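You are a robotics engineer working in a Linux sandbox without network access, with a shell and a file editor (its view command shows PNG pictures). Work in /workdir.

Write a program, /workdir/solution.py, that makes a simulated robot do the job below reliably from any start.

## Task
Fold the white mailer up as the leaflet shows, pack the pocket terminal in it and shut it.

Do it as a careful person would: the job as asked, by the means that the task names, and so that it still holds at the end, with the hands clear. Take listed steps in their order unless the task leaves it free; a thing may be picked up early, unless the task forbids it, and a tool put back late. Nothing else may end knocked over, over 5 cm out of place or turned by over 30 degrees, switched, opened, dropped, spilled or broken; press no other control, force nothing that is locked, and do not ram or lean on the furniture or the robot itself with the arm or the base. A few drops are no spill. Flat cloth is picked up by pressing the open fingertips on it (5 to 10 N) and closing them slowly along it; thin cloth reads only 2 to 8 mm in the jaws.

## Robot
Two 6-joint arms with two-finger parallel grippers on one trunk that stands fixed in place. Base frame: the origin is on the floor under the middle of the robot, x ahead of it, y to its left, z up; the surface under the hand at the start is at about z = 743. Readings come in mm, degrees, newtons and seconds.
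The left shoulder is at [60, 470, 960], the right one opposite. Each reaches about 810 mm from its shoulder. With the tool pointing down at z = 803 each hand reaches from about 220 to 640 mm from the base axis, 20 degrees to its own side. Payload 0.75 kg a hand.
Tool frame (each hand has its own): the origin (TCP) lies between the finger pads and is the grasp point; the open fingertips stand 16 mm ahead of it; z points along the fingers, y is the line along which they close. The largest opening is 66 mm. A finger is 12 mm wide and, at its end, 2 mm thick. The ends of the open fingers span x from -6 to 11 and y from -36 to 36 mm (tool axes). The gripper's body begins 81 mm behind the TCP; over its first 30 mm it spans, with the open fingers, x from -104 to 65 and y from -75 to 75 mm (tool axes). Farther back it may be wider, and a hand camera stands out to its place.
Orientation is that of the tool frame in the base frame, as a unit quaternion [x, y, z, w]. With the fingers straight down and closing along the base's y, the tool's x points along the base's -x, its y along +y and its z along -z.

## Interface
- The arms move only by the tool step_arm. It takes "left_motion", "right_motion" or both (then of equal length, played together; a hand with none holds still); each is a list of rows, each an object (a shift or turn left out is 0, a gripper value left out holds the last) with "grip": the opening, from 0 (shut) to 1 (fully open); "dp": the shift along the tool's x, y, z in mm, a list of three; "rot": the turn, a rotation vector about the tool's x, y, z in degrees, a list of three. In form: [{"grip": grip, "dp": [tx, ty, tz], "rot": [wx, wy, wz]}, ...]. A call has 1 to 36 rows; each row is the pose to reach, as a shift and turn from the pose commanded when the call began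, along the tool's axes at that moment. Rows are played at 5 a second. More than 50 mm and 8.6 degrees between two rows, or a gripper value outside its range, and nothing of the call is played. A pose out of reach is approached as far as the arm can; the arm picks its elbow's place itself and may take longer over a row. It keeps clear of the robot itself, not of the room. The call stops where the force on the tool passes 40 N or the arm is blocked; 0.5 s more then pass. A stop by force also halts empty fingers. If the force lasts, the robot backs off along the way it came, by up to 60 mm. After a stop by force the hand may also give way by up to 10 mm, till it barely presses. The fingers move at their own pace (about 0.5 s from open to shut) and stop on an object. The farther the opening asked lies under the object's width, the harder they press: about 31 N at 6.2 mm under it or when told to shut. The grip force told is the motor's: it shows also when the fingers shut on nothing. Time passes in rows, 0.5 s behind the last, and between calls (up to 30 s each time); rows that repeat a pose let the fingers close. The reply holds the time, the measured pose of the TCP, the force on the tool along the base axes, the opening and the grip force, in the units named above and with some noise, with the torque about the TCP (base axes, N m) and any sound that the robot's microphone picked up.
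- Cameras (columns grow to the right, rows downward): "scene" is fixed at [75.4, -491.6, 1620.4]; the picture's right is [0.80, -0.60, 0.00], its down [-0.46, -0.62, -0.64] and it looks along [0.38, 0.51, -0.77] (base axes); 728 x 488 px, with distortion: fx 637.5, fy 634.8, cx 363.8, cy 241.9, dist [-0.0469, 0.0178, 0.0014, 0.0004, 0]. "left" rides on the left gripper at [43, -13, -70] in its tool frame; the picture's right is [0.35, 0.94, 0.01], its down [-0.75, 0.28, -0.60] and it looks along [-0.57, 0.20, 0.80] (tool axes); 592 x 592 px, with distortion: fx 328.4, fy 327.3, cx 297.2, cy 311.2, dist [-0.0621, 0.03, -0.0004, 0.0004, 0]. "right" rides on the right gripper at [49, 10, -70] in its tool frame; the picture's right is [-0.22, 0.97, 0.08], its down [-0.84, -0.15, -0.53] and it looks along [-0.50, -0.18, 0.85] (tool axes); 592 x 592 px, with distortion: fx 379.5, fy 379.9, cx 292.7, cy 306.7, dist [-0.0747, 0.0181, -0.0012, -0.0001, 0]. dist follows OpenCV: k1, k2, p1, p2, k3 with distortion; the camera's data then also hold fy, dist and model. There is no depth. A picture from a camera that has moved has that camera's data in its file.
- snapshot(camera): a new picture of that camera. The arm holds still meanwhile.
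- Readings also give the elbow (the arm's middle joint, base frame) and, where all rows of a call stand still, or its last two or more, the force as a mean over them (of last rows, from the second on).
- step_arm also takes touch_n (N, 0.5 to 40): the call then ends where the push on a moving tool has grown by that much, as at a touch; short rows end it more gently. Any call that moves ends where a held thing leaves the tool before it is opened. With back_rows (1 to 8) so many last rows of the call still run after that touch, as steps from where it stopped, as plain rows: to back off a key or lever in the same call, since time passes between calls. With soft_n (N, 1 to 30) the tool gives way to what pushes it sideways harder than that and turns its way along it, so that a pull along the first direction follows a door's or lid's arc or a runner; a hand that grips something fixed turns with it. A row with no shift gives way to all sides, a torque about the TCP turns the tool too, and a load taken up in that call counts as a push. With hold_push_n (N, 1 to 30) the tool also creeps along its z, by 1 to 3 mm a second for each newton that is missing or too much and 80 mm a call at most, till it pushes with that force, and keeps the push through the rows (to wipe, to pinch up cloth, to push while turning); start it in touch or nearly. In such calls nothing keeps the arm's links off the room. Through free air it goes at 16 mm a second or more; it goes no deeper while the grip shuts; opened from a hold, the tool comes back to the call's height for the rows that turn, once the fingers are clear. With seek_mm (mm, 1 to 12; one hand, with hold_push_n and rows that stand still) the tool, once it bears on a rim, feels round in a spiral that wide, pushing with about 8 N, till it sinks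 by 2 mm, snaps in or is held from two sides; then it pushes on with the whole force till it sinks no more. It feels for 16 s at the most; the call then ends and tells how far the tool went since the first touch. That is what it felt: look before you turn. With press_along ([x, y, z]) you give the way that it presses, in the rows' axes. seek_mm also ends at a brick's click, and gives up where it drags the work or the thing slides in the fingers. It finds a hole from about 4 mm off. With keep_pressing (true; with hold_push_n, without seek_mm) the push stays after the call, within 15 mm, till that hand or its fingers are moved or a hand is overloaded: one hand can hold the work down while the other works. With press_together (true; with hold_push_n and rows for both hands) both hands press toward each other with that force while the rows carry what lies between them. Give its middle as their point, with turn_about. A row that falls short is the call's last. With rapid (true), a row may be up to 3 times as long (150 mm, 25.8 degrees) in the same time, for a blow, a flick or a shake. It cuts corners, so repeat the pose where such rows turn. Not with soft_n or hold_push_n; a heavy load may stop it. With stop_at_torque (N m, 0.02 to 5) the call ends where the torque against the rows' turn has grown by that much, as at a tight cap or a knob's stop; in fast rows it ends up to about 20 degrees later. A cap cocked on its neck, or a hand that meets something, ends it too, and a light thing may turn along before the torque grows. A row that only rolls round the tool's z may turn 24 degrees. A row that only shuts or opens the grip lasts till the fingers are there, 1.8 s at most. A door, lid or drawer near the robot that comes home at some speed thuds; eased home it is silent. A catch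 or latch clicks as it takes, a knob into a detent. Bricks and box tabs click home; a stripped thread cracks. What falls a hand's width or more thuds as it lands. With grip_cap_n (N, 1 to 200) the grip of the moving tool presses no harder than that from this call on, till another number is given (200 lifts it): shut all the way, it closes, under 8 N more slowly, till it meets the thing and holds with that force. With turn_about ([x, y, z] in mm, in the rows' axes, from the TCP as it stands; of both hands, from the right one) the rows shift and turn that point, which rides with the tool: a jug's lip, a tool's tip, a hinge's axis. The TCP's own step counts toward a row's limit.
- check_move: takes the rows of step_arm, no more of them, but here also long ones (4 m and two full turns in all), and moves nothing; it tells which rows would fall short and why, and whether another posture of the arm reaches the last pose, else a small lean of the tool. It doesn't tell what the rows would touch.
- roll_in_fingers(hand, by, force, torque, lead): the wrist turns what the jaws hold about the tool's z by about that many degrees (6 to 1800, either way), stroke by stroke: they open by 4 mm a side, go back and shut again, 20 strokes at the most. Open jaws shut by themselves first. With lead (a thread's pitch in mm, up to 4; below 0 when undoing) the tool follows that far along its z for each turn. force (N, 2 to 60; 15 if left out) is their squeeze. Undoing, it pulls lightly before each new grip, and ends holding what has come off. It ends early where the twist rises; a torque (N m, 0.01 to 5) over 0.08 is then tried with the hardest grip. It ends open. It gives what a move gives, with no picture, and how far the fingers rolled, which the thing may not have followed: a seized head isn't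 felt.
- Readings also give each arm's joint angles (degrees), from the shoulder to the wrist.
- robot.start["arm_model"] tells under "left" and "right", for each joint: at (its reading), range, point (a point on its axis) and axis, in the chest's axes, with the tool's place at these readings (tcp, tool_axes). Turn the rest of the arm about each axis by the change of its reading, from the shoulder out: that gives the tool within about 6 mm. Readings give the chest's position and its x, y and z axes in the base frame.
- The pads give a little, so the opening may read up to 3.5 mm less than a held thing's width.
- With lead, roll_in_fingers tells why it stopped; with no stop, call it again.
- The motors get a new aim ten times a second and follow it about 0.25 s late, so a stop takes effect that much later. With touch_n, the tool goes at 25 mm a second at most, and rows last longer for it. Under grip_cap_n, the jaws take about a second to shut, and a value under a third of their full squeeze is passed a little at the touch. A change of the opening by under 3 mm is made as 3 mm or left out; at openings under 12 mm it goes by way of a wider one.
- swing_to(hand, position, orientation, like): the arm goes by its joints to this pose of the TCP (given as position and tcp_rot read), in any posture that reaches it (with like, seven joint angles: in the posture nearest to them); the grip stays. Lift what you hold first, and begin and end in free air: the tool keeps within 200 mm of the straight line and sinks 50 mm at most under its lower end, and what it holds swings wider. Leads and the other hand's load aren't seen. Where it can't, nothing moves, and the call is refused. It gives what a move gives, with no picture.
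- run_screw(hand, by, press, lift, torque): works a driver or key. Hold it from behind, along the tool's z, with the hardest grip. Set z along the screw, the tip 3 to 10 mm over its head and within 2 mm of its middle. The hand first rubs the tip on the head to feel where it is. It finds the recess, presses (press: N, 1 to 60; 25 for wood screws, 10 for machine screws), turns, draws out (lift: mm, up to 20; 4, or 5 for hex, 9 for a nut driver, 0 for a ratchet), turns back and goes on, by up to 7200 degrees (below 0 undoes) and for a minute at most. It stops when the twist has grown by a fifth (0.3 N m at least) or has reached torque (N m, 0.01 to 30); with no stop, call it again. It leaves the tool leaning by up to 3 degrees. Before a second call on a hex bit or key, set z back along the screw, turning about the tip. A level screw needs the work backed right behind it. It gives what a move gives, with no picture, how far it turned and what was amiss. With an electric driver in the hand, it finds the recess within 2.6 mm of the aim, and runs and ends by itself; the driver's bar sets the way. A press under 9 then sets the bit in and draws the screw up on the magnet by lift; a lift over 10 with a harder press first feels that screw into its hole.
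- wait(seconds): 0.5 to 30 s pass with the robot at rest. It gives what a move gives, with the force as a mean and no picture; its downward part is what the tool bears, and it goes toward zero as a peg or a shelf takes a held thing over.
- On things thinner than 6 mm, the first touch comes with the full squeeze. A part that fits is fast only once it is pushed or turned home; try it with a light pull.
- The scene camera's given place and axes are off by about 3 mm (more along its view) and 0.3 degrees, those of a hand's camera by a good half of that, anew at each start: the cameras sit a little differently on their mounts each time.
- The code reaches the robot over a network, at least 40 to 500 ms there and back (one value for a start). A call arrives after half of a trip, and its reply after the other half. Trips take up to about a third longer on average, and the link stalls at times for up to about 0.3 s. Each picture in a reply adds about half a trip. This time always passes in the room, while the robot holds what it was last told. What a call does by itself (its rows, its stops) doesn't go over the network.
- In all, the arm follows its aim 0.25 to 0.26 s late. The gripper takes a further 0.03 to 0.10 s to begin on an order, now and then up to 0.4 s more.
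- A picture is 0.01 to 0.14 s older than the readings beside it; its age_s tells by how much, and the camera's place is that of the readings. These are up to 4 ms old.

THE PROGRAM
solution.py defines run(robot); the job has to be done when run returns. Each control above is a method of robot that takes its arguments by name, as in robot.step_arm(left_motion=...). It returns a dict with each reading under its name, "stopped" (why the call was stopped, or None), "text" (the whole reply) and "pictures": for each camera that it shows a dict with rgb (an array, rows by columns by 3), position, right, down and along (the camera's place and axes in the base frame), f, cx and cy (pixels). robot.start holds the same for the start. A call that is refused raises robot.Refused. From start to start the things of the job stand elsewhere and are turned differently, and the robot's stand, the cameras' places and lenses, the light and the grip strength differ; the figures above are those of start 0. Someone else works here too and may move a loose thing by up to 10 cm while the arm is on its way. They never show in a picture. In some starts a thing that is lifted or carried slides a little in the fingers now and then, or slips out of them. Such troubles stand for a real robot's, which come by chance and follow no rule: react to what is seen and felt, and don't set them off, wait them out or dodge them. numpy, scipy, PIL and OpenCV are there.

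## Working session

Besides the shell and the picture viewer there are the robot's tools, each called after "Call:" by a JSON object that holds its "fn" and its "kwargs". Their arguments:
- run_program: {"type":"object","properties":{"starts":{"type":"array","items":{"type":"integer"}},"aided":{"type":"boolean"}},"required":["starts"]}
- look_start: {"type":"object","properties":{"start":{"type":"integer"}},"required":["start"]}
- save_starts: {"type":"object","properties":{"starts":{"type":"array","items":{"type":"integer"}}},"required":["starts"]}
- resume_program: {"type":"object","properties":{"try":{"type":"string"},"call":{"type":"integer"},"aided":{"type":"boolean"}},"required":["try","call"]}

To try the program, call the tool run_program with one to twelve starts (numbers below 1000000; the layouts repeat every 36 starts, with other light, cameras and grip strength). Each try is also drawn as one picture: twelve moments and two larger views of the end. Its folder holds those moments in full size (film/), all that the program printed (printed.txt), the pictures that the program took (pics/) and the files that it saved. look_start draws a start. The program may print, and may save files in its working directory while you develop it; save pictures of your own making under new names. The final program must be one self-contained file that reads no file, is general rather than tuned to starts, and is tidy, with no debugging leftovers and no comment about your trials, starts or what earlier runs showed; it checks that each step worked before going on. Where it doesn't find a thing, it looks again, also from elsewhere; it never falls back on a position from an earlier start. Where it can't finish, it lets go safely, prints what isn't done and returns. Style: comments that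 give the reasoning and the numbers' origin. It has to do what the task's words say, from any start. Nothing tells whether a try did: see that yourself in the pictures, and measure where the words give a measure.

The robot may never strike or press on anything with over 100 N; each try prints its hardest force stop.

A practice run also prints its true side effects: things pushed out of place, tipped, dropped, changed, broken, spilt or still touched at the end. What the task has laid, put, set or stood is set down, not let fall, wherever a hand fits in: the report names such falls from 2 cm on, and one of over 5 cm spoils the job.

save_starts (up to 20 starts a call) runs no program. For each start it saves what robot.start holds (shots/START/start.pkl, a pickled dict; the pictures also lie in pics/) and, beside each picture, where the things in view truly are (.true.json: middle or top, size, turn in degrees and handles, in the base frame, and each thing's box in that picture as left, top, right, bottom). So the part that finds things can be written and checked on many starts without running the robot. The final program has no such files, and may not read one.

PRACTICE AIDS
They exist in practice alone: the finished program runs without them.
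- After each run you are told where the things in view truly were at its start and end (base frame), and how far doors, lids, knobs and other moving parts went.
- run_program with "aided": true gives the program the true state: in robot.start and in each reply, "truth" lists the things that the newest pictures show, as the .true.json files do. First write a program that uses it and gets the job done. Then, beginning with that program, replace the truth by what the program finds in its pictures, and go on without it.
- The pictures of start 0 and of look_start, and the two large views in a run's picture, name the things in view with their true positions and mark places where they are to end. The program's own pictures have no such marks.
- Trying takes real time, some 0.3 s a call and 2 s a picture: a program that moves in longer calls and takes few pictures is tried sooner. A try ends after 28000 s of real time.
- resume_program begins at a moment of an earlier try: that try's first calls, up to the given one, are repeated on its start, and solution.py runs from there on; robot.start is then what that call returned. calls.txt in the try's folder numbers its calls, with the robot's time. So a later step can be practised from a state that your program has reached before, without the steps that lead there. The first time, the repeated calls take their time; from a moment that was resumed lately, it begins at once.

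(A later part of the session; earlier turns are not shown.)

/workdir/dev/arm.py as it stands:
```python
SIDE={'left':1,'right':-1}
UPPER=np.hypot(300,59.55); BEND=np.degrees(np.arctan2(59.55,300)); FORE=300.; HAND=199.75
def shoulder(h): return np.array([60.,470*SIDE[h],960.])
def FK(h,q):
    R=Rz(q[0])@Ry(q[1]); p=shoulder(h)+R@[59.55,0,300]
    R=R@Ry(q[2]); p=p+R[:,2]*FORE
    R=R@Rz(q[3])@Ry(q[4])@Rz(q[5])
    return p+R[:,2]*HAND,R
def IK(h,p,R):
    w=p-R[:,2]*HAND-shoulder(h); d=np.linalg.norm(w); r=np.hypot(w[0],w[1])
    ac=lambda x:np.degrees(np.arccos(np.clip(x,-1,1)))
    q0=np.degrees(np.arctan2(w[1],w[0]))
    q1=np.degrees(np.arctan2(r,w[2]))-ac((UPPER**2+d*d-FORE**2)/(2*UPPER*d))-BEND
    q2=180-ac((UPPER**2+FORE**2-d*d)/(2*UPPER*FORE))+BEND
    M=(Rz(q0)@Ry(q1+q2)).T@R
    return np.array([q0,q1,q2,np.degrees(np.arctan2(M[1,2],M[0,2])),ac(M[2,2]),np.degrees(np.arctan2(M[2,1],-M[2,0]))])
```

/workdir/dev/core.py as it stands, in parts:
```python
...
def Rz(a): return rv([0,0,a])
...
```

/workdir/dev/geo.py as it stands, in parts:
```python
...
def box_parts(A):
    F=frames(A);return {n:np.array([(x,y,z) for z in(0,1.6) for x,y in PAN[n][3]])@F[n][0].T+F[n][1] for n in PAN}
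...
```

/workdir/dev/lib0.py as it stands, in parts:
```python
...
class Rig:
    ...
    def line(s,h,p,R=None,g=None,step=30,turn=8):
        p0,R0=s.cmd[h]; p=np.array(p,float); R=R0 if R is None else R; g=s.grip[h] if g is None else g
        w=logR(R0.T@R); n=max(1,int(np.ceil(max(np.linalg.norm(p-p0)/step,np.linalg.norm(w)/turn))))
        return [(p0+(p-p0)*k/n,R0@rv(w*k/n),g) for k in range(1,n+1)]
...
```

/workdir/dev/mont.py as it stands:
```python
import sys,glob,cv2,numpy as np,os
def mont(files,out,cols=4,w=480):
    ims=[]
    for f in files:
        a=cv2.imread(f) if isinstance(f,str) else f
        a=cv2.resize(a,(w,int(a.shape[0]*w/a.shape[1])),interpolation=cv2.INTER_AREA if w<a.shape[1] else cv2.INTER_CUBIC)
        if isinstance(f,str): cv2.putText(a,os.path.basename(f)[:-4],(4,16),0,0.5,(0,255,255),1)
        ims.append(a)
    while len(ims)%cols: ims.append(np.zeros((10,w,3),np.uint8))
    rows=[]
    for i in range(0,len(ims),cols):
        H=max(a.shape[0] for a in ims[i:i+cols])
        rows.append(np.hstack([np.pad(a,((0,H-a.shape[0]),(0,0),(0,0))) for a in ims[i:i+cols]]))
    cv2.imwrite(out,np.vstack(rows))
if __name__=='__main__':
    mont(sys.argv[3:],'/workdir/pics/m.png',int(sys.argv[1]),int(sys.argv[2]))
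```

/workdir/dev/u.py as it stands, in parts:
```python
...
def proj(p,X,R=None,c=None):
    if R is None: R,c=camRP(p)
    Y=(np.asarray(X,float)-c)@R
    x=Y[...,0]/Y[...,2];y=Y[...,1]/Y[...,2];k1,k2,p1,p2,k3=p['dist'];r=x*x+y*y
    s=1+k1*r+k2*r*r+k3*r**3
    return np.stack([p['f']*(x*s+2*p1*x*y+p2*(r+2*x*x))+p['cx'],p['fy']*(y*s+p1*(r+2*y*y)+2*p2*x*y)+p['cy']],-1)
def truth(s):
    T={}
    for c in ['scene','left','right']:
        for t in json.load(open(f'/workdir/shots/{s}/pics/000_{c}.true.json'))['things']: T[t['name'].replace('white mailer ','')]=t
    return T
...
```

View /workdir/pics/m.png

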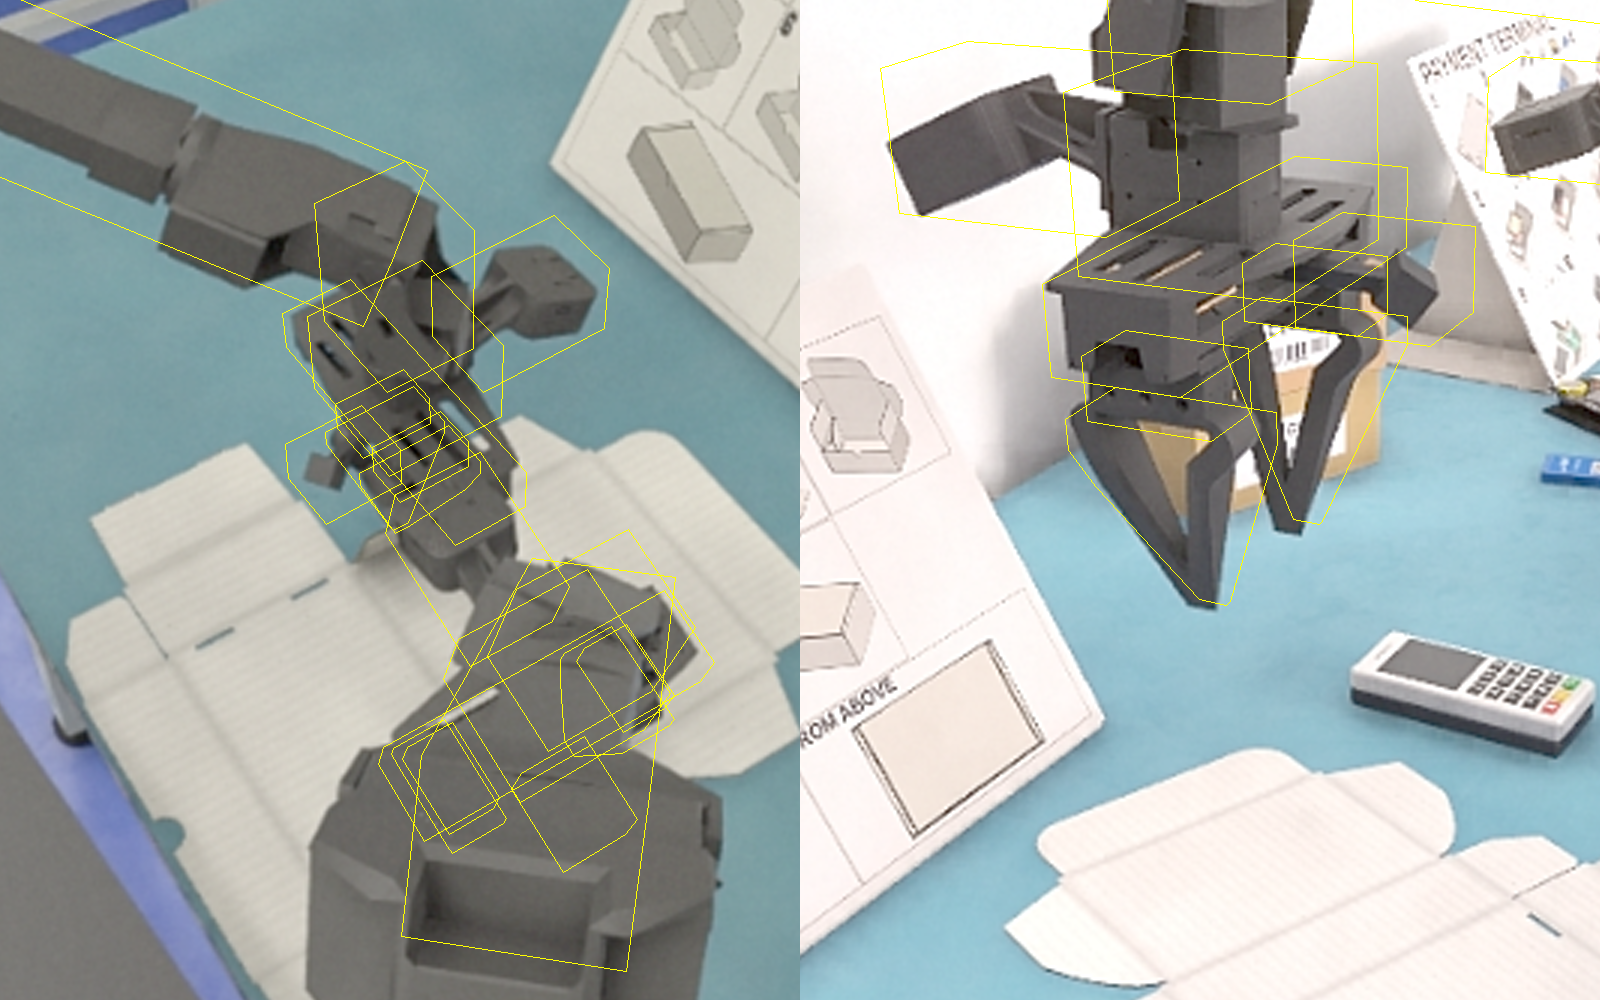

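```bash
cd /workdir && ls dev runs && cat dev/core.py && cat dev/mk.py
```

```text
dev:
arm.py
cal1.py
cal2.py
core.py
e1.py
e2.py
e3.py
e4.py
e5.py
flat.py
geo.py
kin.py
lg.py
lib0.py
mk.py
mont.py
u.py
v.py

runs:
003_start0
004_start0
006_start0
007_start0
008_start0
009_start0
010_start0
011_start0
012_start0
import numpy as np, cv2, pickle, time
from scipy.spatial.transform import Rotation as Rot
from scipy.optimize import least_squares
from scipy.ndimage import map_coordinates
np.set_printoptions(precision=1, suppress=True, linewidth=200)
def rv(v): return cv2.Rodrigues(np.radians(np.array(v,float)))[0]
def Rx(a): return rv([a,0,0])
def Ry(a): return rv([0,a,0])
def Rz(a): return rv([0,0,a])
def logR(R): return np.degrees(Rot.from_matrix(R).as_rotvec())
def V(*a): return np.array(a,float)
def cos(a): return np.cos(np.radians(a))
def sin(a): return np.sin(np.radians(a))
SIDE={'left':1,'right':-1}
UPPER=np.hypot(300,59.55); BEND=np.degrees(np.arctan2(59.55,300)); FORE=300.; HAND=199.75
TIP=V(3,0,16)
FRIC=V(.3,.68,.5,.2,.2,.35)
def shoulder(h): return np.array([60.,470*SIDE[h],960.])
def chain(h,q):
    R0=Rz(q[0]);R1=R0@Ry(q[1]);R2=R1@Ry(q[2]);R3=R2@Rz(q[3]);R4=R3@Ry(q[4]);R=R4@Rz(q[5])
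    s=shoulder(h);e=s+R1@[59.55,0,300];w=e+R2[:,2]*FORE
    return w+R[:,2]*HAND,R,np.array([s,s,e,w,w,w]),np.array([R0[:,2],R1[:,1],R2[:,1],R3[:,2],R4[:,1],R[:,2]])
def FK(h,q): return chain(h,q)[:2]
def IK(h,p,R,near=None):
    w=p-R[:,2]*HAND-shoulder(h); d=np.linalg.norm(w); r=np.hypot(w[0],w[1])
    ac=lambda x:np.degrees(np.arccos(np.clip(x,-1,1)))
    q0=np.degrees(np.arctan2(w[1],w[0]))
    q1=np.degrees(np.arctan2(r,w[2]))-ac((UPPER**2+d*d-FORE**2)/(2*UPPER*d))-BEND
    q2=180-ac((UPPER**2+FORE**2-d*d)/(2*UPPER*FORE))+BEND
    M=(Rz(q0)@Ry(q1+q2)).T@R
    return np.array([q0,q1,q2,np.degrees(np.arctan2(M[1,2],M[0,2])),ac(M[2,2]),np.degrees(np.arctan2(M[2,1],-M[2,0]))])
def lever(h,q,at=TIP):
    p,R,pts,axs=chain(h,q); return np.cross(axs,p+R@at-pts)/1000
def weight(h,q):
    p,R,pts,axs=chain(h,q); t=np.zeros(6)
    for n,m,c in((2,.8,pts[1]*.3+pts[2]*.7),(3,.75,pts[2]*.4+pts[3]*.6),(6,.8,p-R[:,2]*130)):
        t[:n]+=np.cross(axs,c-pts)[:n,2]*-9.81*m/1000
    return t
def grip_R(cam,lean=0,toward=0,mirror=False):
    R=rv(V(-sin(toward),cos(toward),0)*lean)@Rz(cam)@np.diag([1.,-1,-1])
    return np.diag([-1.,1,1])@R@np.diag([1.,-1,1]) if mirror else R
class Arm:
    def __init__(s,h,r):
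        s.h=h; s.off=np.zeros(6); s.flex=np.zeros(6); s.sag=V(0,.14,.14,.1,.1,0); s.soft=V(.7,.23,.25,.8,.55,1); s.update(r); s.cmd=FK(h,s.q); s.grip=min(1,r[h+'_width']/66); s.dir=np.zeros(6)
    def update(s,r):
        s.q=IK(s.h,V(*r[s.h+'_position']),Rot.from_quat(r[s.h+'_tcp_rot']).as_matrix()); s.force=V(*r[s.h+'_contact_force']); s.torque=V(*r[s.h+'_ft_torque']); s.width=r[s.h+'_width']
    def tip(s):
        p,R=FK(s.h,s.q+s.off+s.flex*weight(s.h,s.q)); return p+R@TIP,R
    def joints(s,p,R):
        q=IK(s.h,p-R@TIP,R); return q-s.off-s.flex*weight(s.h,q)
class Rig:
    def __init__(s,robot):
        s.r=robot; s.last=robot.start; s.log=[]; s.arm={h:Arm(h,robot.start) for h in SIDE}; s.Rb=np.eye(3); s.cb=np.zeros(3); s.aim={}
    def note(s,r,tag):
        if 'left_position' in r:
            s.last=r
            for a in s.arm.values(): a.update(r)
        s.log.append(dict(tag=tag,r=r,time=s.last['time_s'],arm=pickle.loads(pickle.dumps({h:a.__dict__ for h,a in s.arm.items()})),Rb=s.Rb,cb=s.cb,aim=dict(s.aim)))
        if r.get('stopped'): print('STOPPED',tag,r['stopped'])
        extra=[l for l in r['text'].split('\n') if not l.startswith(('time_s','left_','right_','chest','taken','stops so far','stopped in','left joints','right joints'))]
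        if extra: print('  !!',tag,extra)
        return r
    def tip(s,h):
        p,R=s.arm[h].tip(); return s.Rb.T@(p-s.cb),s.Rb.T@R
    def swing(s,h,p,R,tag='swing'):
        a=s.arm[h]; a.cmd=FK(h,a.joints(s.Rb@V(*p)+s.cb,s.Rb@R)); s.aim[h]=(V(*p),R,a.grip,np.zeros(3))
        return s.note(s.r.swing_to(hand=h,position=a.cmd[0].tolist(),orientation=Rot.from_matrix(a.cmd[1]).as_quat().tolist()),tag)
    def snap(s,c,tag='snap'): return s.note(s.r.snapshot(camera=c),tag)
    def play(s,paths,tag='play',**kw):
        rows={}
        for h,P in paths.items():
            a=s.arm[h]; prev=a.q; rows[h]=[a.cmd+(a.grip,)]
            for p,R,g,F in P:
                q=a.joints(s.Rb@p+s.cb,s.Rb@R); a.dir=np.clip(a.dir+(q-prev)/.12,-1,1); prev=q
                rows[h].append(FK(h,q-a.sag*weight(h,q)+FRIC*a.dir+a.soft*(lever(h,q)@(s.Rb@F)))+(g,))
            s.aim[h]=P[-1]
        n=max(len(v) for v in rows.values()); out={h:[] for h in rows}
        for v in rows.values(): v+=[v[-1]]*(n-len(v))
        for k in range(1,n):
            m=max(1,max(int(np.ceil(max(np.linalg.norm(v[k][0]-v[k-1][0])/49,np.linalg.norm(logR(v[k-1][1].T@v[k][1]))/8.4))) for v in rows.values()))
            for h,v in rows.items():
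                (p0,R0,g0),(p1,R1,g1)=v[k-1],v[k]; w=logR(R0.T@R1)
                out[h]+=[(p0+(p1-p0)*j/m,R0@rv(w*j/m),g1) for j in range(1,m+1)]
        n=len(out[h])
        for i in range(0,n,36):
            args={}
            for h,P in out.items():
                a=s.arm[h]; p0,R0=a.cmd; P=P[i:i+36]
                args[h+'_motion']=[dict(dp=(R0.T@(p-p0)).tolist(),rot=logR(R0.T@R).tolist(),grip=float(g)) for p,R,g in P]
                a.cmd=P[-1][:2]; a.grip=P[-1][2]
            r=s.note(s.r.step_arm(**args,**kw),tag)
            if r['stopped']:
                for h in paths: s.arm[h].cmd=FK(h,s.arm[h].q)
                break
        return r
    def path(s,h,*ways,step=25):
        out=[]; p0,R0,g0,F0=s.aim[h]
        for w in ways:
            p=V(*w.get('p',p0));R=w.get('R',R0);g=w.get('g',g0);F=V(*w.get('F',(0,0,0)));t=logR(R0.T@R)
            n=max(w.get('n',1),int(np.ceil(max(np.linalg.norm(p-p0)/w.get('step',step),np.linalg.norm(t)/7.5))))
            out+=[(p0+(p-p0)*k/n,R0@rv(t*k/n),g,F0+(F-F0)*k/n) for k in range(1,n+1)]; p0,R0,g0,F0=p,R,g,F
        return out
    def go(s,h,p=None,tag='go',show=True,**w):
        if p is not None: w['p']=p
        r=s.play({h:s.path(h,w)},tag)
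        if show: s.show(h,tag)
        return r
    def show(s,h,tag=''):
        print(len(s.log),tag,h[0],'aim',s.aim[h][0],'at',s.tip(h)[0],'F',s.Rb.T@s.arm[h].force,'w',s.arm[h].width)
    def truth(s,*cams):
        T={}
        for c in cams or('scene',):
            for t in s.snap(c).get('truth',[]): T[t['name'].replace('white mailer ','')]=t
        ab=lambda n:''.join(w[0] for w in n.split()).upper()
        m=T.get('white mailer')
        print(len(s.log),'  T',m and(s.Rb.T@(m['centre']-s.cb),m['yaw'],m['tilt']),' '.join(f"{ab(n)}={t['now']:.0f}" for n,t in sorted(T.items()) if abs(t.get('now',0))>.5))
        return T
    def save(s): pickle.dump(s.log,open('log.pkl','wb'))
def setup(g):
    g.arm['left'].off=V(0.75,-0.68,0.49,-2.84,-0.46,1.47);g.arm['right'].off=V(-0.77,-0.23,0.48,0.68,0.79,4.24)
    for a in g.arm.values(): a.flex=V(0,.04,-.08,-.15,-.27,0)
    g.Rb=Rz(-92.02);g.cb=V(321.4,-32.9,743)
L,R_='left','right'
def run(robot):
    g=Rig(robot)
    if 'STATE' in globals():
        l=pickle.loads(STATE); g.Rb,g.cb,g.aim=l['Rb'],l['cb'],l['aim']
        for h in SIDE: g.arm[h].__dict__.update(l['arm'][h])
    try: main(g)
    finally: g.save()
import sys,glob,pickle
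s=open('/workdir/dev/core.py').read()+open(f'/workdir/dev/{sys.argv[1]}.py').read()
if len(sys.argv)>2:
    d=glob.glob(f'/workdir/runs/{sys.argv[2]}*')[0];log=pickle.load(open(d+'/log.pkl','rb'))
    n=len(open(d+'/calls.txt').read().strip().split('\n'));k=int(sys.argv[3])
    last=int(open(d+'/calls.txt').read().strip().split('\n')[-1].split()[0])
    l=dict(log[k-1]);l.pop('r');s+=f'\nSTATE={pickle.dumps(l)!r}\n';print(d,'call',k+last-len(log))
open('/workdir/solution.py','w').write(s)
```

```bash
cd /workdir && cat dev/geo.py dev/flat.py dev/cal2.py dev/u.py dev/v.py dev/lg.py
```

```text
from core import *
from scipy.spatial import ConvexHull
import itertools
def bx(x,y,z): return np.array(list(itertools.product(x,y,z)),float)
def hand_parts(h,g):
    w=g*33;P={}
    for s in(1,-1):
        P['f%+d'%s]=np.vstack([bx((-2,8),(w,w+2.5),(16,)),bx((-21,22),(w,w+28),(-30,)),bx((-28,28),(w+2,w+31),(-42,-52))])*[1,s,1]
        P['c%+d'%s]=bx((-21,21),(w+5,w+30),(-52,-72))*[1,s,1]
    P['rail']=bx((-21,21),(-79,79),(-71,-98));P['cam']=bx((20,65),(-30,5),(-68,-95))*[1,SIDE[h],1]
    P['motor']=bx((-38,30),(-35,35),(-86,-140));P['d405']=bx((-112,-35),(-23,23),(-95,-140));P['wrist']=bx((-25,25),(-28,28),(-140,-220))
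    return P
def arm_parts(h,p,R,g,Rb,cb):
    tcp=p-R@TIP;P={k:v@R.T+tcp for k,v in hand_parts(h,g).items()}
    q=IK(h,Rb@tcp+cb,Rb@R);_,_,pts,axs=chain(h,q);R2=Rz(q[0])@Ry(q[1]+q[2])
    P['fore']=(bx((-25,25),(-30,30),(0,300))@R2.T+pts[2]-cb)@Rb
    return P,q,np.linalg.norm(Rb@(tcp-R[:,2]*HAND)+cb-shoulder(h))
def mir(P): return [(-x,y) for x,y in P]
def sym(P): return P+mir(P[::-1])
EAR=[(93.4,58),(142,58),(145.4,62),(145.4,91),(122,104.5),(93.4,106.5)]
WING=[(87.6,110.5),(100,114),(112,124),(123,139),(132,156),(132,197.5),(87.6,213)]
PAN={'B':(None,None,None,sym([(95.8,-56),(95.8,56)])),'FW':('B',(0,-56),(-1,0),sym([(93.4,-107.5),(93.4,-56)])),'BW':('B',(0,56),(1,0),sym([(93.4,56),(93.4,108.1)])),
 'L':('BW',(0,108.1),(1,0),sym([(87.6,108.1),(87.6,217.7)])),'TF':('L',(0,217.7),(1,0),sym([(83.5,217.7),(83.5,243),(77,258.5),(61.5,265)]))}
for n,s in(('R',1),('L',-1)):
    m=lambda P:[(s*x,y) for x,y in P];ax=(0,-s)
    PAN[n+'OW']=('B',(s*95.8,0),ax,m([(95.8,-57),(147.8,-57),(147.8,57),(95.8,57)]))
    PAN[n+'WT']=(n+'OW',(s*147.8,0),ax,m([(147.8,-54),(152.6,-54),(152.6,54),(147.8,54)]))
    PAN[n+'IW']=(n+'WT',(s*152.6,0),ax,m([(152.6,-54),(203.5,-51),(203.5,51),(152.6,54)]))
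    PAN[n+'BE']=('BW',(s*93.4,0),ax,m(EAR));PAN[n+'FE']=('FW',(s*93.4,0),ax,m([(x,-y) for x,y in EAR]));PAN[n+'LW']=('L',(s*87.6,0),ax,m(WING))
def frames(A):
    F={'B':(np.eye(3),np.zeros(3))}
    for n,(par,piv,ax,_) in PAN.items():
        if par: R,t=F[par];c=V(*piv,.8);Q=rv(V(*ax,0)*A.get(n,0));F[n]=(R@Q,t+R@(c-Q@c))
    return F
def box_parts(A):
    F=frames(A);return {n:np.array([(x,y,z) for z in(0,1.6) for x,y in PAN[n][3]])@F[n][0].T+F[n][1] for n in PAN}
from scipy.optimize import nnls
def dist(A,B):
    if np.linalg.norm(np.maximum(0,np.maximum(A.min(0)-B.max(0),B.min(0)-A.max(0))))>40: return 40.
    M=np.vstack([np.hstack([A.T,-B.T]),1e4*np.r_[np.ones(len(A)),np.zeros(len(B))],1e4*np.r_[np.zeros(len(A)),np.ones(len(B))]])
    return nnls(M,V(0,0,0,1e4,1e4),maxiter=2000)[1]
def check(poses,A={},cb=V(340,0,740),yaw=-90,lim=12,draw=False):
    Rb=Rz(yaw);S={'box':box_parts(A),'plat':{'p':(bx((-200,175),(-605,605),(813,833))-cb)@Rb}};out=[]
    for h,w in poses.items():
        S[h],q,d=arm_parts(h,V(*w[0]),w[1],w[2],Rb,cb);out.append(f'{h[0]} q={np.round(q).astype(int)} d={d:.0f}')
        out+=[f'{k}/table={v[:,2].min():.0f}' for k,v in S[h].items() if v[:,2].min()<lim and k[0]!='f']
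    for a,b in(('left','right'),('left','box'),('right','box'),('left','plat'),('right','plat'),('box','plat')):
        if a in S and b in S:
            for k,v in S[a].items():
                for j,w in S[b].items():
                    d=dist(v,w)
                    if d<(lim*2 if b=='right' else lim): out.append(f'{a[0]}.{k}/{b[0]}.{j}={d:.0f}')
    return (' '.join(out),S) if draw else ' '.join(out)
def render(S,views=((0,90),(90,0),(0,0),(-40,30)),sc=.8,W=450):
    ims=[]
    for az,el in views:
        R=(Rz(az)@Rx(-el)).T;im=np.full((W,W,3),60,np.uint8);F=[]
        for n,P in S.items():
            col=V(*{'box':(255,255,255),'plat':(90,90,90),'left':(255,140,80),'right':(80,140,255)}[n])
            for v in P.values():
                Y=(v-[0,30,80])@R.T;H=ConvexHull(Y)
                F+=[(Y[s,1].mean(),Y[s],col*(.45+.55*abs(e[:3]@V(.3,-.8,.5)))) for s,e in zip(H.simplices,H.equations) if e[1]<0]
        for _,T,c in sorted(F,key=lambda f:-f[0]): cv2.fillConvexPoly(im,(T[:,[0,2]]*[sc,-sc]+W/2).astype(np.int32),c.tolist())
        ims.append(im)
    return np.hstack(ims)
from u import *
from scipy.optimize import least_squares
from scipy.ndimage import map_coordinates
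HALF=[(10,-107.5),(93.4,-107.5),(122,-104.5),(145.4,-91),(145.4,-60),None,(152.6,-54),(203.5,-51),(203.5,-41),None,(203.5,-19),(203.5,19),None,(203.5,41),(203.5,51),(152.6,54),None,
 (145.4,60),(145.4,91),(122,104.5),(100,106.8),None,(100,113),(112,124),(123,139),(132,156),(132,197),(89,213),None,(83.5,219),(83.5,243),(81.8,251.4),(77,258.5),(70,263.3),(61.5,265),(0,265)]
def samples(H=HALF,step=4):
    P=[];N=[]
    for a,b in zip(H[:-1],H[1:]):
        if a is None or b is None: continue
        a=np.array(a,float);b=np.array(b,float);L=np.linalg.norm(b-a);n=max(1,int(L/step));d=(b-a)/L
        for k in range(n):
            q=a+(b-a)*(k+.5)/n
            P+=[[q[0],q[1],0],[-q[0],q[1],0]];N+=[[d[1],-d[0],0],[-d[1],-d[0],0]]
    return np.array(P),np.array(N)
P0,N0=samples()
def fit(p,R,c,ranges=(45,25,12,6,3,3),P0=P0,N0=N0):
    rgb=p['rgb'].astype(np.float32);W=cv2.GaussianBlur(rgb[...,0],(0,0),.7);B=rgb[...,2]-rgb[...,0]
    h,w=W.shape
    for rg in ranges:
        x=proj(p,P0,R,c);T=np.cross(N0,[0,0,1]);t=proj(p,P0+T*.5,R,c)-x;n=np.stack([t[:,1],-t[:,0]],1);n/=np.linalg.norm(n,axis=1)[:,None]
        n*=np.sign(((proj(p,P0+N0*.5,R,c)-x)*n).sum(1))[:,None]
        s=np.arange(-rg-1,rg+1.01,.5);Q=x[:,None]+n[:,None]*s[None,:,None]
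        I=map_coordinates(W,[Q[...,1],Q[...,0]],order=1,cval=np.nan);G=np.nan_to_num(I[:,:-2]-I[:,2:])
        Q2=Q[:,1:-1]+n[:,None]*5;ok=map_coordinates(B,[Q2[...,1],Q2[...,0]],order=1)>20
        k=np.clip((G*ok).argmax(1),1,G.shape[1]-2);i=np.arange(len(k));a,b,d=G[i,k-1],G[i,k],G[i,k+1]
        off=s[1:-1][k]+.5*np.clip(.5*(a-d)/(a-2*b+d-1e-6),-1,1);Y=(P0-c)@R
        good=(b>15)&ok[i,k]&(Y[:,2]>0.5*np.linalg.norm(Y,axis=1))
        tgt=(x+n*off[:,None])[good];nn=n[good];PP=P0[good]
        if good.sum()<10: return R,c,0,9,None
        f=lambda z:np.r_[((proj(p,PP,rv(z[:3])@R,c+z[3:])-tgt)*nn).sum(1),z*.002*rg]
        r=least_squares(f,np.zeros(6),loss='cauchy',f_scale=rg/6);R=rv(r.x[:3])@R;c=c+r.x[3:]
    return R,c,good.sum(),np.median(abs(r.fun)),(PP,tgt,nn)
if __name__=='__main__':
    log=pickle.load(open('/workdir/runs/004_start0/log.pkl','rb'))
    Rb=Rz(-91.7);cb=np.array([321.3,-30.7,744.7])
    u,v=np.meshgrid(np.arange(0,215,1/4),np.arange(270,-112,-1/4));stack=[]
    for l in log:
        for cam,p in l['r']['pictures'].items():
            if cam=='scene' and l is not log[2]: continue
            R,c=camRP(p);R1,c1,n,e,_=fit(p,Rb.T@R,Rb.T@(c-cb))
            dR=Rb@R1@R.T;ct=Rb@c1+cb
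            tcp=np.array(l['last'][cam+'_position']) if cam!='scene' else cb
            print(cam,n,round(e,2),'rot',logR(dR),'cam',ct-c,'tcp',ct+dR@(tcp-c)-tcp,l['last'].get(cam+'_joint angles'))
            if cam!='scene' and n>100 and c1[2]<330:
                for sg in(1,-1):
                    m=proj(p,np.stack([u*sg,v,0*u],-1),R1,c1).astype(np.float32)
                    a=cv2.remap(p['rgb'][...,::-1],m,None,cv2.INTER_CUBIC).astype(np.float32)
                    d=np.linalg.norm(np.stack([u*sg,v,0*u],-1)-c1,axis=-1);wt=(c1[2]/d**3)**4*cv2.erode((a.max(-1)>75).astype(np.uint8)|(cv2.blur(a.max(-1),(25,25))>100),np.ones((21,21)))
                    stack.append((a*wt[...,None],wt))
    a=(sum(x[0] for x in stack)/(sum(x[1] for x in stack)[...,None]+1e-40)).astype(np.uint8)
    for q in HALF:
        if q: cv2.circle(a,(int(q[0]*4),int((270-q[1])*4)),2,(0,0,255),-1)
    cv2.imwrite('/workdir/pics/m.png',a)
from flat import *
import core
log=pickle.load(open('/workdir/runs/004_start0/log.pkl','rb'))
Rb=Rz(-91.7);cb=np.array([321.3,-30.7,744.7]);D=[]
for k,h in enumerate(SIDE):
    for l in log:
        p=l['r']['pictures'].get(h)
        if p is None: continue
        R,c=camRP(p);R1,c1,n,e,m=fit(p,Rb.T@R,Rb.T@(c-cb))
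        q=IK(h,np.array(l['last'][h+'_position']),Rot.from_quat(l['last'][h+'_tcp_rot']).as_matrix());tp,tR=FK(h,q)
        D.append((k,h,p,q,tR.T@R,tR.T@(c-tp),m,core.weight(h,q),R1,c1))
def pose(z,d):
    k,h,p,q,R,c,m,w=d[:8];y=z[k*12:k*12+12]
    tp,tR=core.FK(h,q+y[:6]+z[24:30]*w);B=Rb@Rz(z[33])
    return B.T@tR@rv(y[6:9])@R,B.T@(tp+tR@(c+y[9:12])-cb-z[30:33])
for fl in(1e-3,.3):
  sig=np.array(([1,1,1,3,3,3]+[.2]*3+[1.5]*3)*2+[fl,fl,fl,fl*3,fl*3,fl]+[.5,.5,.5,.2])
  def f(z):
    o=[z/sig*3]
    for d in D:
        R,c=pose(z,d);PP,tgt,nn=d[6];o.append(((proj(d[2],PP,R,c)-tgt)*nn).sum(1))
    return np.concatenate(o)
  r=least_squares(f,np.zeros(34),loss='soft_l1',x_scale=sig);print(np.round(r.x,2).tolist(),np.median(abs(r.fun)))
for d in D:
    R,c=pose(r.x,d);e=d[4].T@(core.TIP-d[5]);print(logR(d[8]@R.T),d[9]+d[8]@e-c-R@e)
import sys; sys.path.insert(0,'/workdir/dev')
from lib0 import *
import json,glob
from mont import mont
def camRP(p): return np.array([p['right'],p['down'],p['along']],float).T, np.array(p['position'],float)
def proj(p,X,R=None,c=None):
    if R is None: R,c=camRP(p)
    Y=(np.asarray(X,float)-c)@R
    x=Y[...,0]/Y[...,2];y=Y[...,1]/Y[...,2];k1,k2,p1,p2,k3=p['dist'];r=x*x+y*y
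    s=1+k1*r+k2*r*r+k3*r**3
    return np.stack([p['f']*(x*s+2*p1*x*y+p2*(r+2*x*x))+p['cx'],p['fy']*(y*s+p1*(r+2*y*y)+2*p2*x*y)+p['cy']],-1)
def truth(s):
    T={}
    for c in ['scene','left','right']:
        for t in json.load(open(f'/workdir/shots/{s}/pics/000_{c}.true.json'))['things']: T[t['name'].replace('white mailer ','')]=t
    return T
exec(open('/workdir/dev/arm.py').read())
def qread(h,r):
    q=np.delete(np.array(r[h+'_joint angles'],float),2)
    return q*([-1,1,1,-1,1,-1] if h=='left' else 1)
# v.py run cols width [lognumbers | camera name]  -> pics/m.png from the log's pictures
import sys,glob,pickle,cv2,os,numpy as np
sys.path.insert(0,'/workdir/dev')
from mont import mont
if os.path.exists('/workdir/pics/m.png'): os.remove('/workdir/pics/m.png')
d=sorted(glob.glob('/workdir/runs/*'))[-1] if sys.argv[1]=='-' else glob.glob(f'/workdir/runs/{sys.argv[1]}*')[0]
log=pickle.load(open(d+'/log.pkl','rb'));ims=[];sel=sys.argv[4:]
for i,l in enumerate(log):
    for c,p in l['r'].get('pictures',{}).items():
        if not sel or str(i+1) in sel or c in sel or l['tag'] in sel:
            a=p['rgb']; a=cv2.imdecode(a,1) if a.ndim<3 else a
            a=a[...,::-1].copy();cv2.putText(a,f"{i+1} {c} {l['tag']}",(4,24),0,.8,(0,255,255),2);ims.append(a)
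print(d,len(ims));mont(ims,'/workdir/pics/m.png',int(sys.argv[2]),int(sys.argv[3]))
# lg.py run from to : aims, places and forces from a log
from core import *
import sys,glob
d=sorted(glob.glob('/workdir/runs/*'))[-1] if sys.argv[1]=='-' else glob.glob(f'/workdir/runs/{sys.argv[1]}*')[0]
log=pickle.load(open(d+'/log.pkl','rb'))
for i in range(int(sys.argv[2])-1,min(len(log),int(sys.argv[3]))):
    l=log[i];o=[]
    if 'left_position' not in l['r']: continue
    for h in SIDE:
        a=Arm.__new__(Arm);a.__dict__.update(l['arm'][h]);o+=['|',l['aim'][h][0],l['Rb'].T@(a.tip()[0]-l['cb'])-l['aim'][h][0],'F',np.round(l['Rb'].T@a.force)]
    print(i+1,l['tag'],*o)
```

View /workdir/start0/pics/000_scene.png

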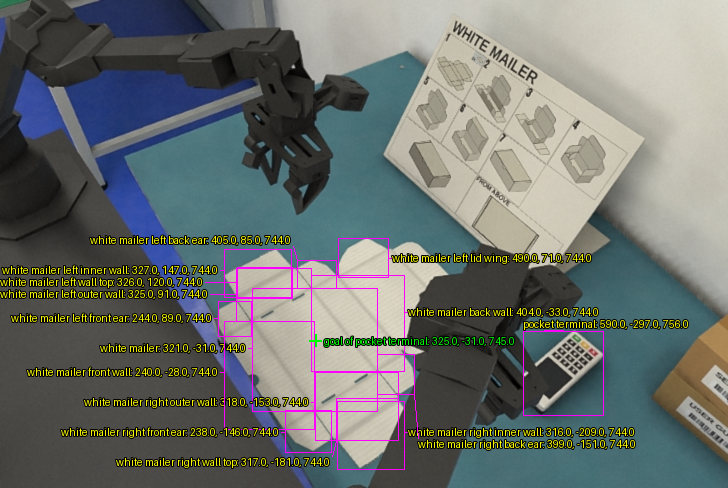

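```bash
cd /workdir/dev && cat > top.py <<'EOF'
from u import *
import geo
ims=[]
S=4.0
X,Y=np.meshgrid(np.arange(950,50,-S),np.arange(650,-650,-S),indexing='ij')
def px(p): return np.stack([(650-p[...,1])/S,(950-p[...,0])/S],-1).astype(np.int32)
for s in range(36):
    st=pickle.load(open(f'/workdir/shots/{s}/start.pkl','rb'));T=truth(s);m=T['white mailer']
    p=st['pictures']['scene'];z=m['centre'][2]
    im=cv2.remap(p['rgb'][...,::-1].copy(),proj(p,np.stack([X,Y,0*X+z],-1)).astype(np.float32),None,cv2.INTER_LINEAR)
    for n,t in T.items():
        if 'yaw' in t and 'size' in t and 'now' not in t and n!='white mailer':
            c=np.array(t.get('centre',t.get('top')));b=np.array([[1,1,0],[1,-1,0],[-1,-1,0],[-1,1,0]])*np.array(t['size'])/2
            cv2.polylines(im,[px(b@Rz(t['yaw']).T+c)],True,(0,0,255),1)
    for n,v in geo.box_parts({}).items(): cv2.polylines(im,[px(v[:len(v)//2]@Rz(m['yaw']).T+m['centre'])],True,(255,0,255),1)
    cv2.line(im,(0,int((950-175)/S)),(400,int((950-175)/S)),(0,255,255),1);cv2.drawMarker(im,tuple(px(np.array([335,0])).tolist()),(0,255,0),0,10,2)
    cv2.putText(im,str(s),(4,18),0,.6,(0,255,255),2);ims.append(im)
cv2.imwrite('/workdir/pics/m.png',np.vstack([np.hstack(ims[i:i+6]) for i in range(0,36,6)]))
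print(T.keys())
EOF
python top.py
```

```text
Traceback (most recent call last):
  File "/workdir/dev/top.py", line 13, in <module>
    c=np.array(t.get('centre',t.get('top')));b=np.array([[1,1,0],[1,-1,0],[-1,-1,0],[-1,1,0]])*np.array(t['size'])/2
                                               ~~~~~~~~~~~~~~~~~~~~~~~~~~~~~~~~~~~~~~~~~~~~~~~^~~~~~~~~~~~~~~~~~~~
ValueError: operands could not be broadcast together with shapes (4,3) (2,) 
```

View /workdir/pics/m.png

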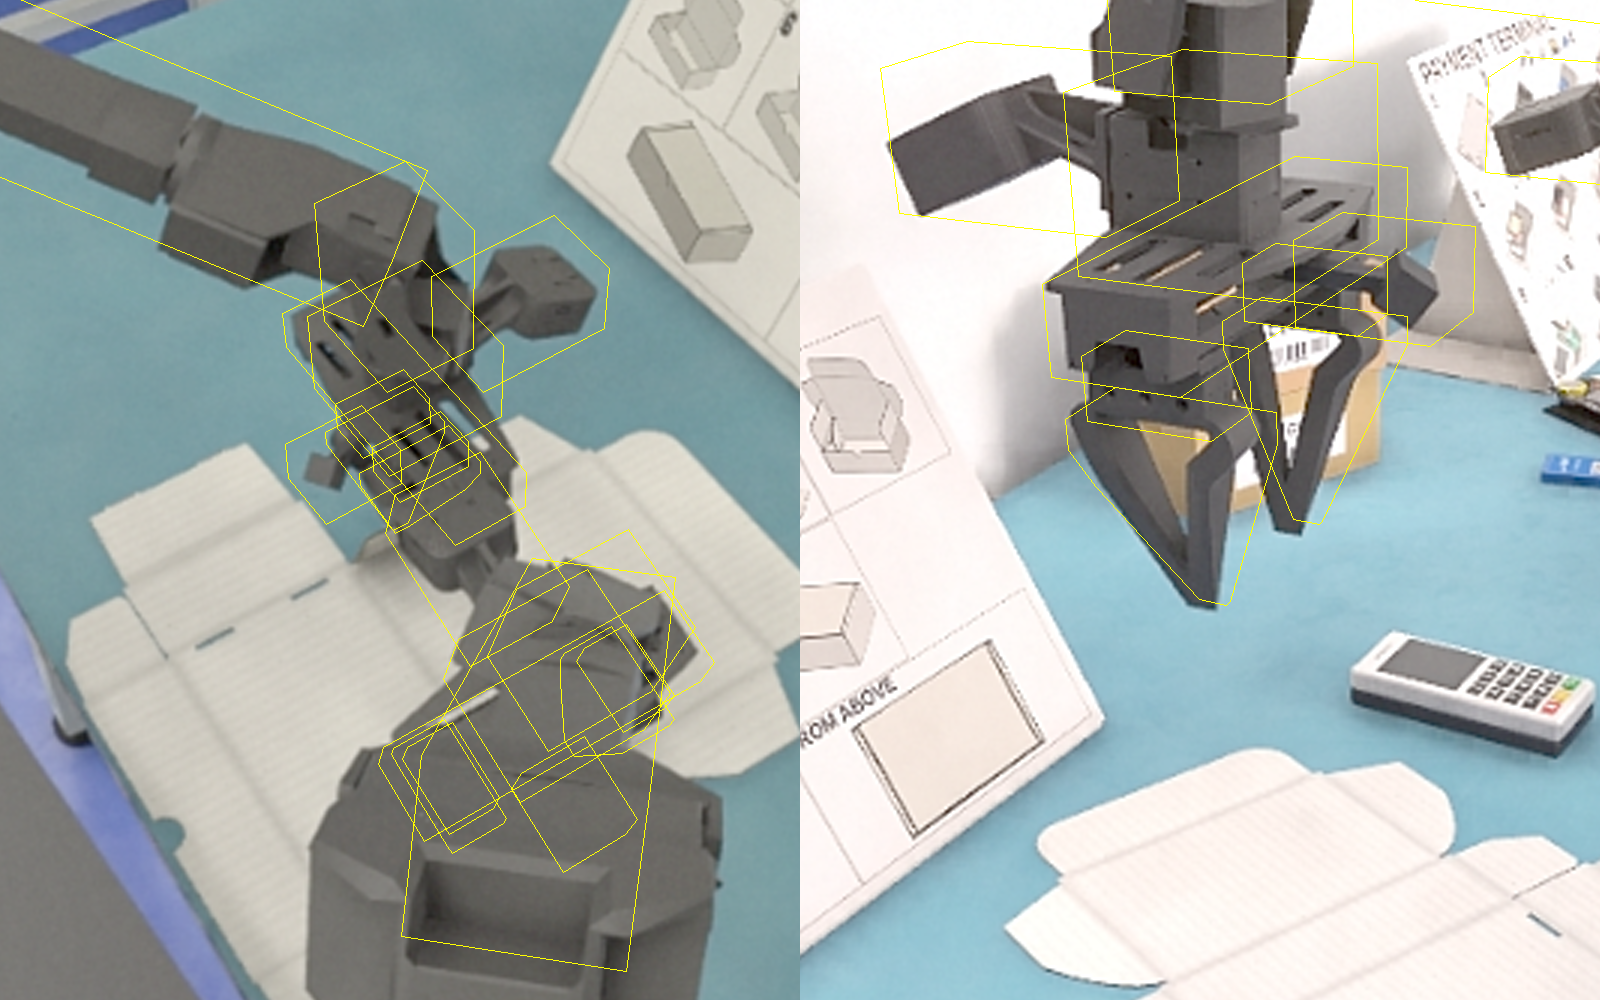

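```bash
cd /workdir/dev && sed -i "s/if 'yaw' in t and 'size' in t and/if 'yaw' in t and len(t.get('size',()))==3 and/" top.py && rm ../pics/m.png && python top.py && python -c "
from u import *
for n,t in truth(0).items():
    if 'now' not in t or n in ('lid','left inner wall'): print(n,{k:v for k,v in t.items() if k not in('name','box')})
" | cut -c1-330
```

```text
dict_keys(['white mailer', 'pocket terminal', 'inside', 'right back ear', 'right lid wing', 'left back ear', 'left outer wall', 'left wall top', 'left inner wall', 'right wall top', 'right outer wall', 'right inner wall', 'left lid wing', 'back wall', 'lid', 'left front ear'])
white mailer {'centre': [321.0, -31.0, 744.0], 'size': [191.0, 112.0, 2.0], 'yaw': -92.0, 'tilt': 0, 'foot_top_z': [743.0, 745.0]}
pocket terminal {'centre': [590.0, -297.0, 756.0], 'size': [58.0, 140.0, 27.0], 'yaw': 93.0, 'tilt': 0, 'foot_top_z': [743.0, 770.0]}
inside {'top': [325.0, -31.0, 745.0], 'size': [152.0, 86.0], 'yaw': -92.0}
left inner wall {'centre': [327.0, 147.0, 744.0], 'handles': [[327.0, 165.0, 744.0]], 'moves': 'turns', 'axis': [1.0, -0.03, 0.0], 'pivot': [326.0, 122.0, 744.0], 'now': 0.0, 'shut_open': [90.0, 0.0]}
```

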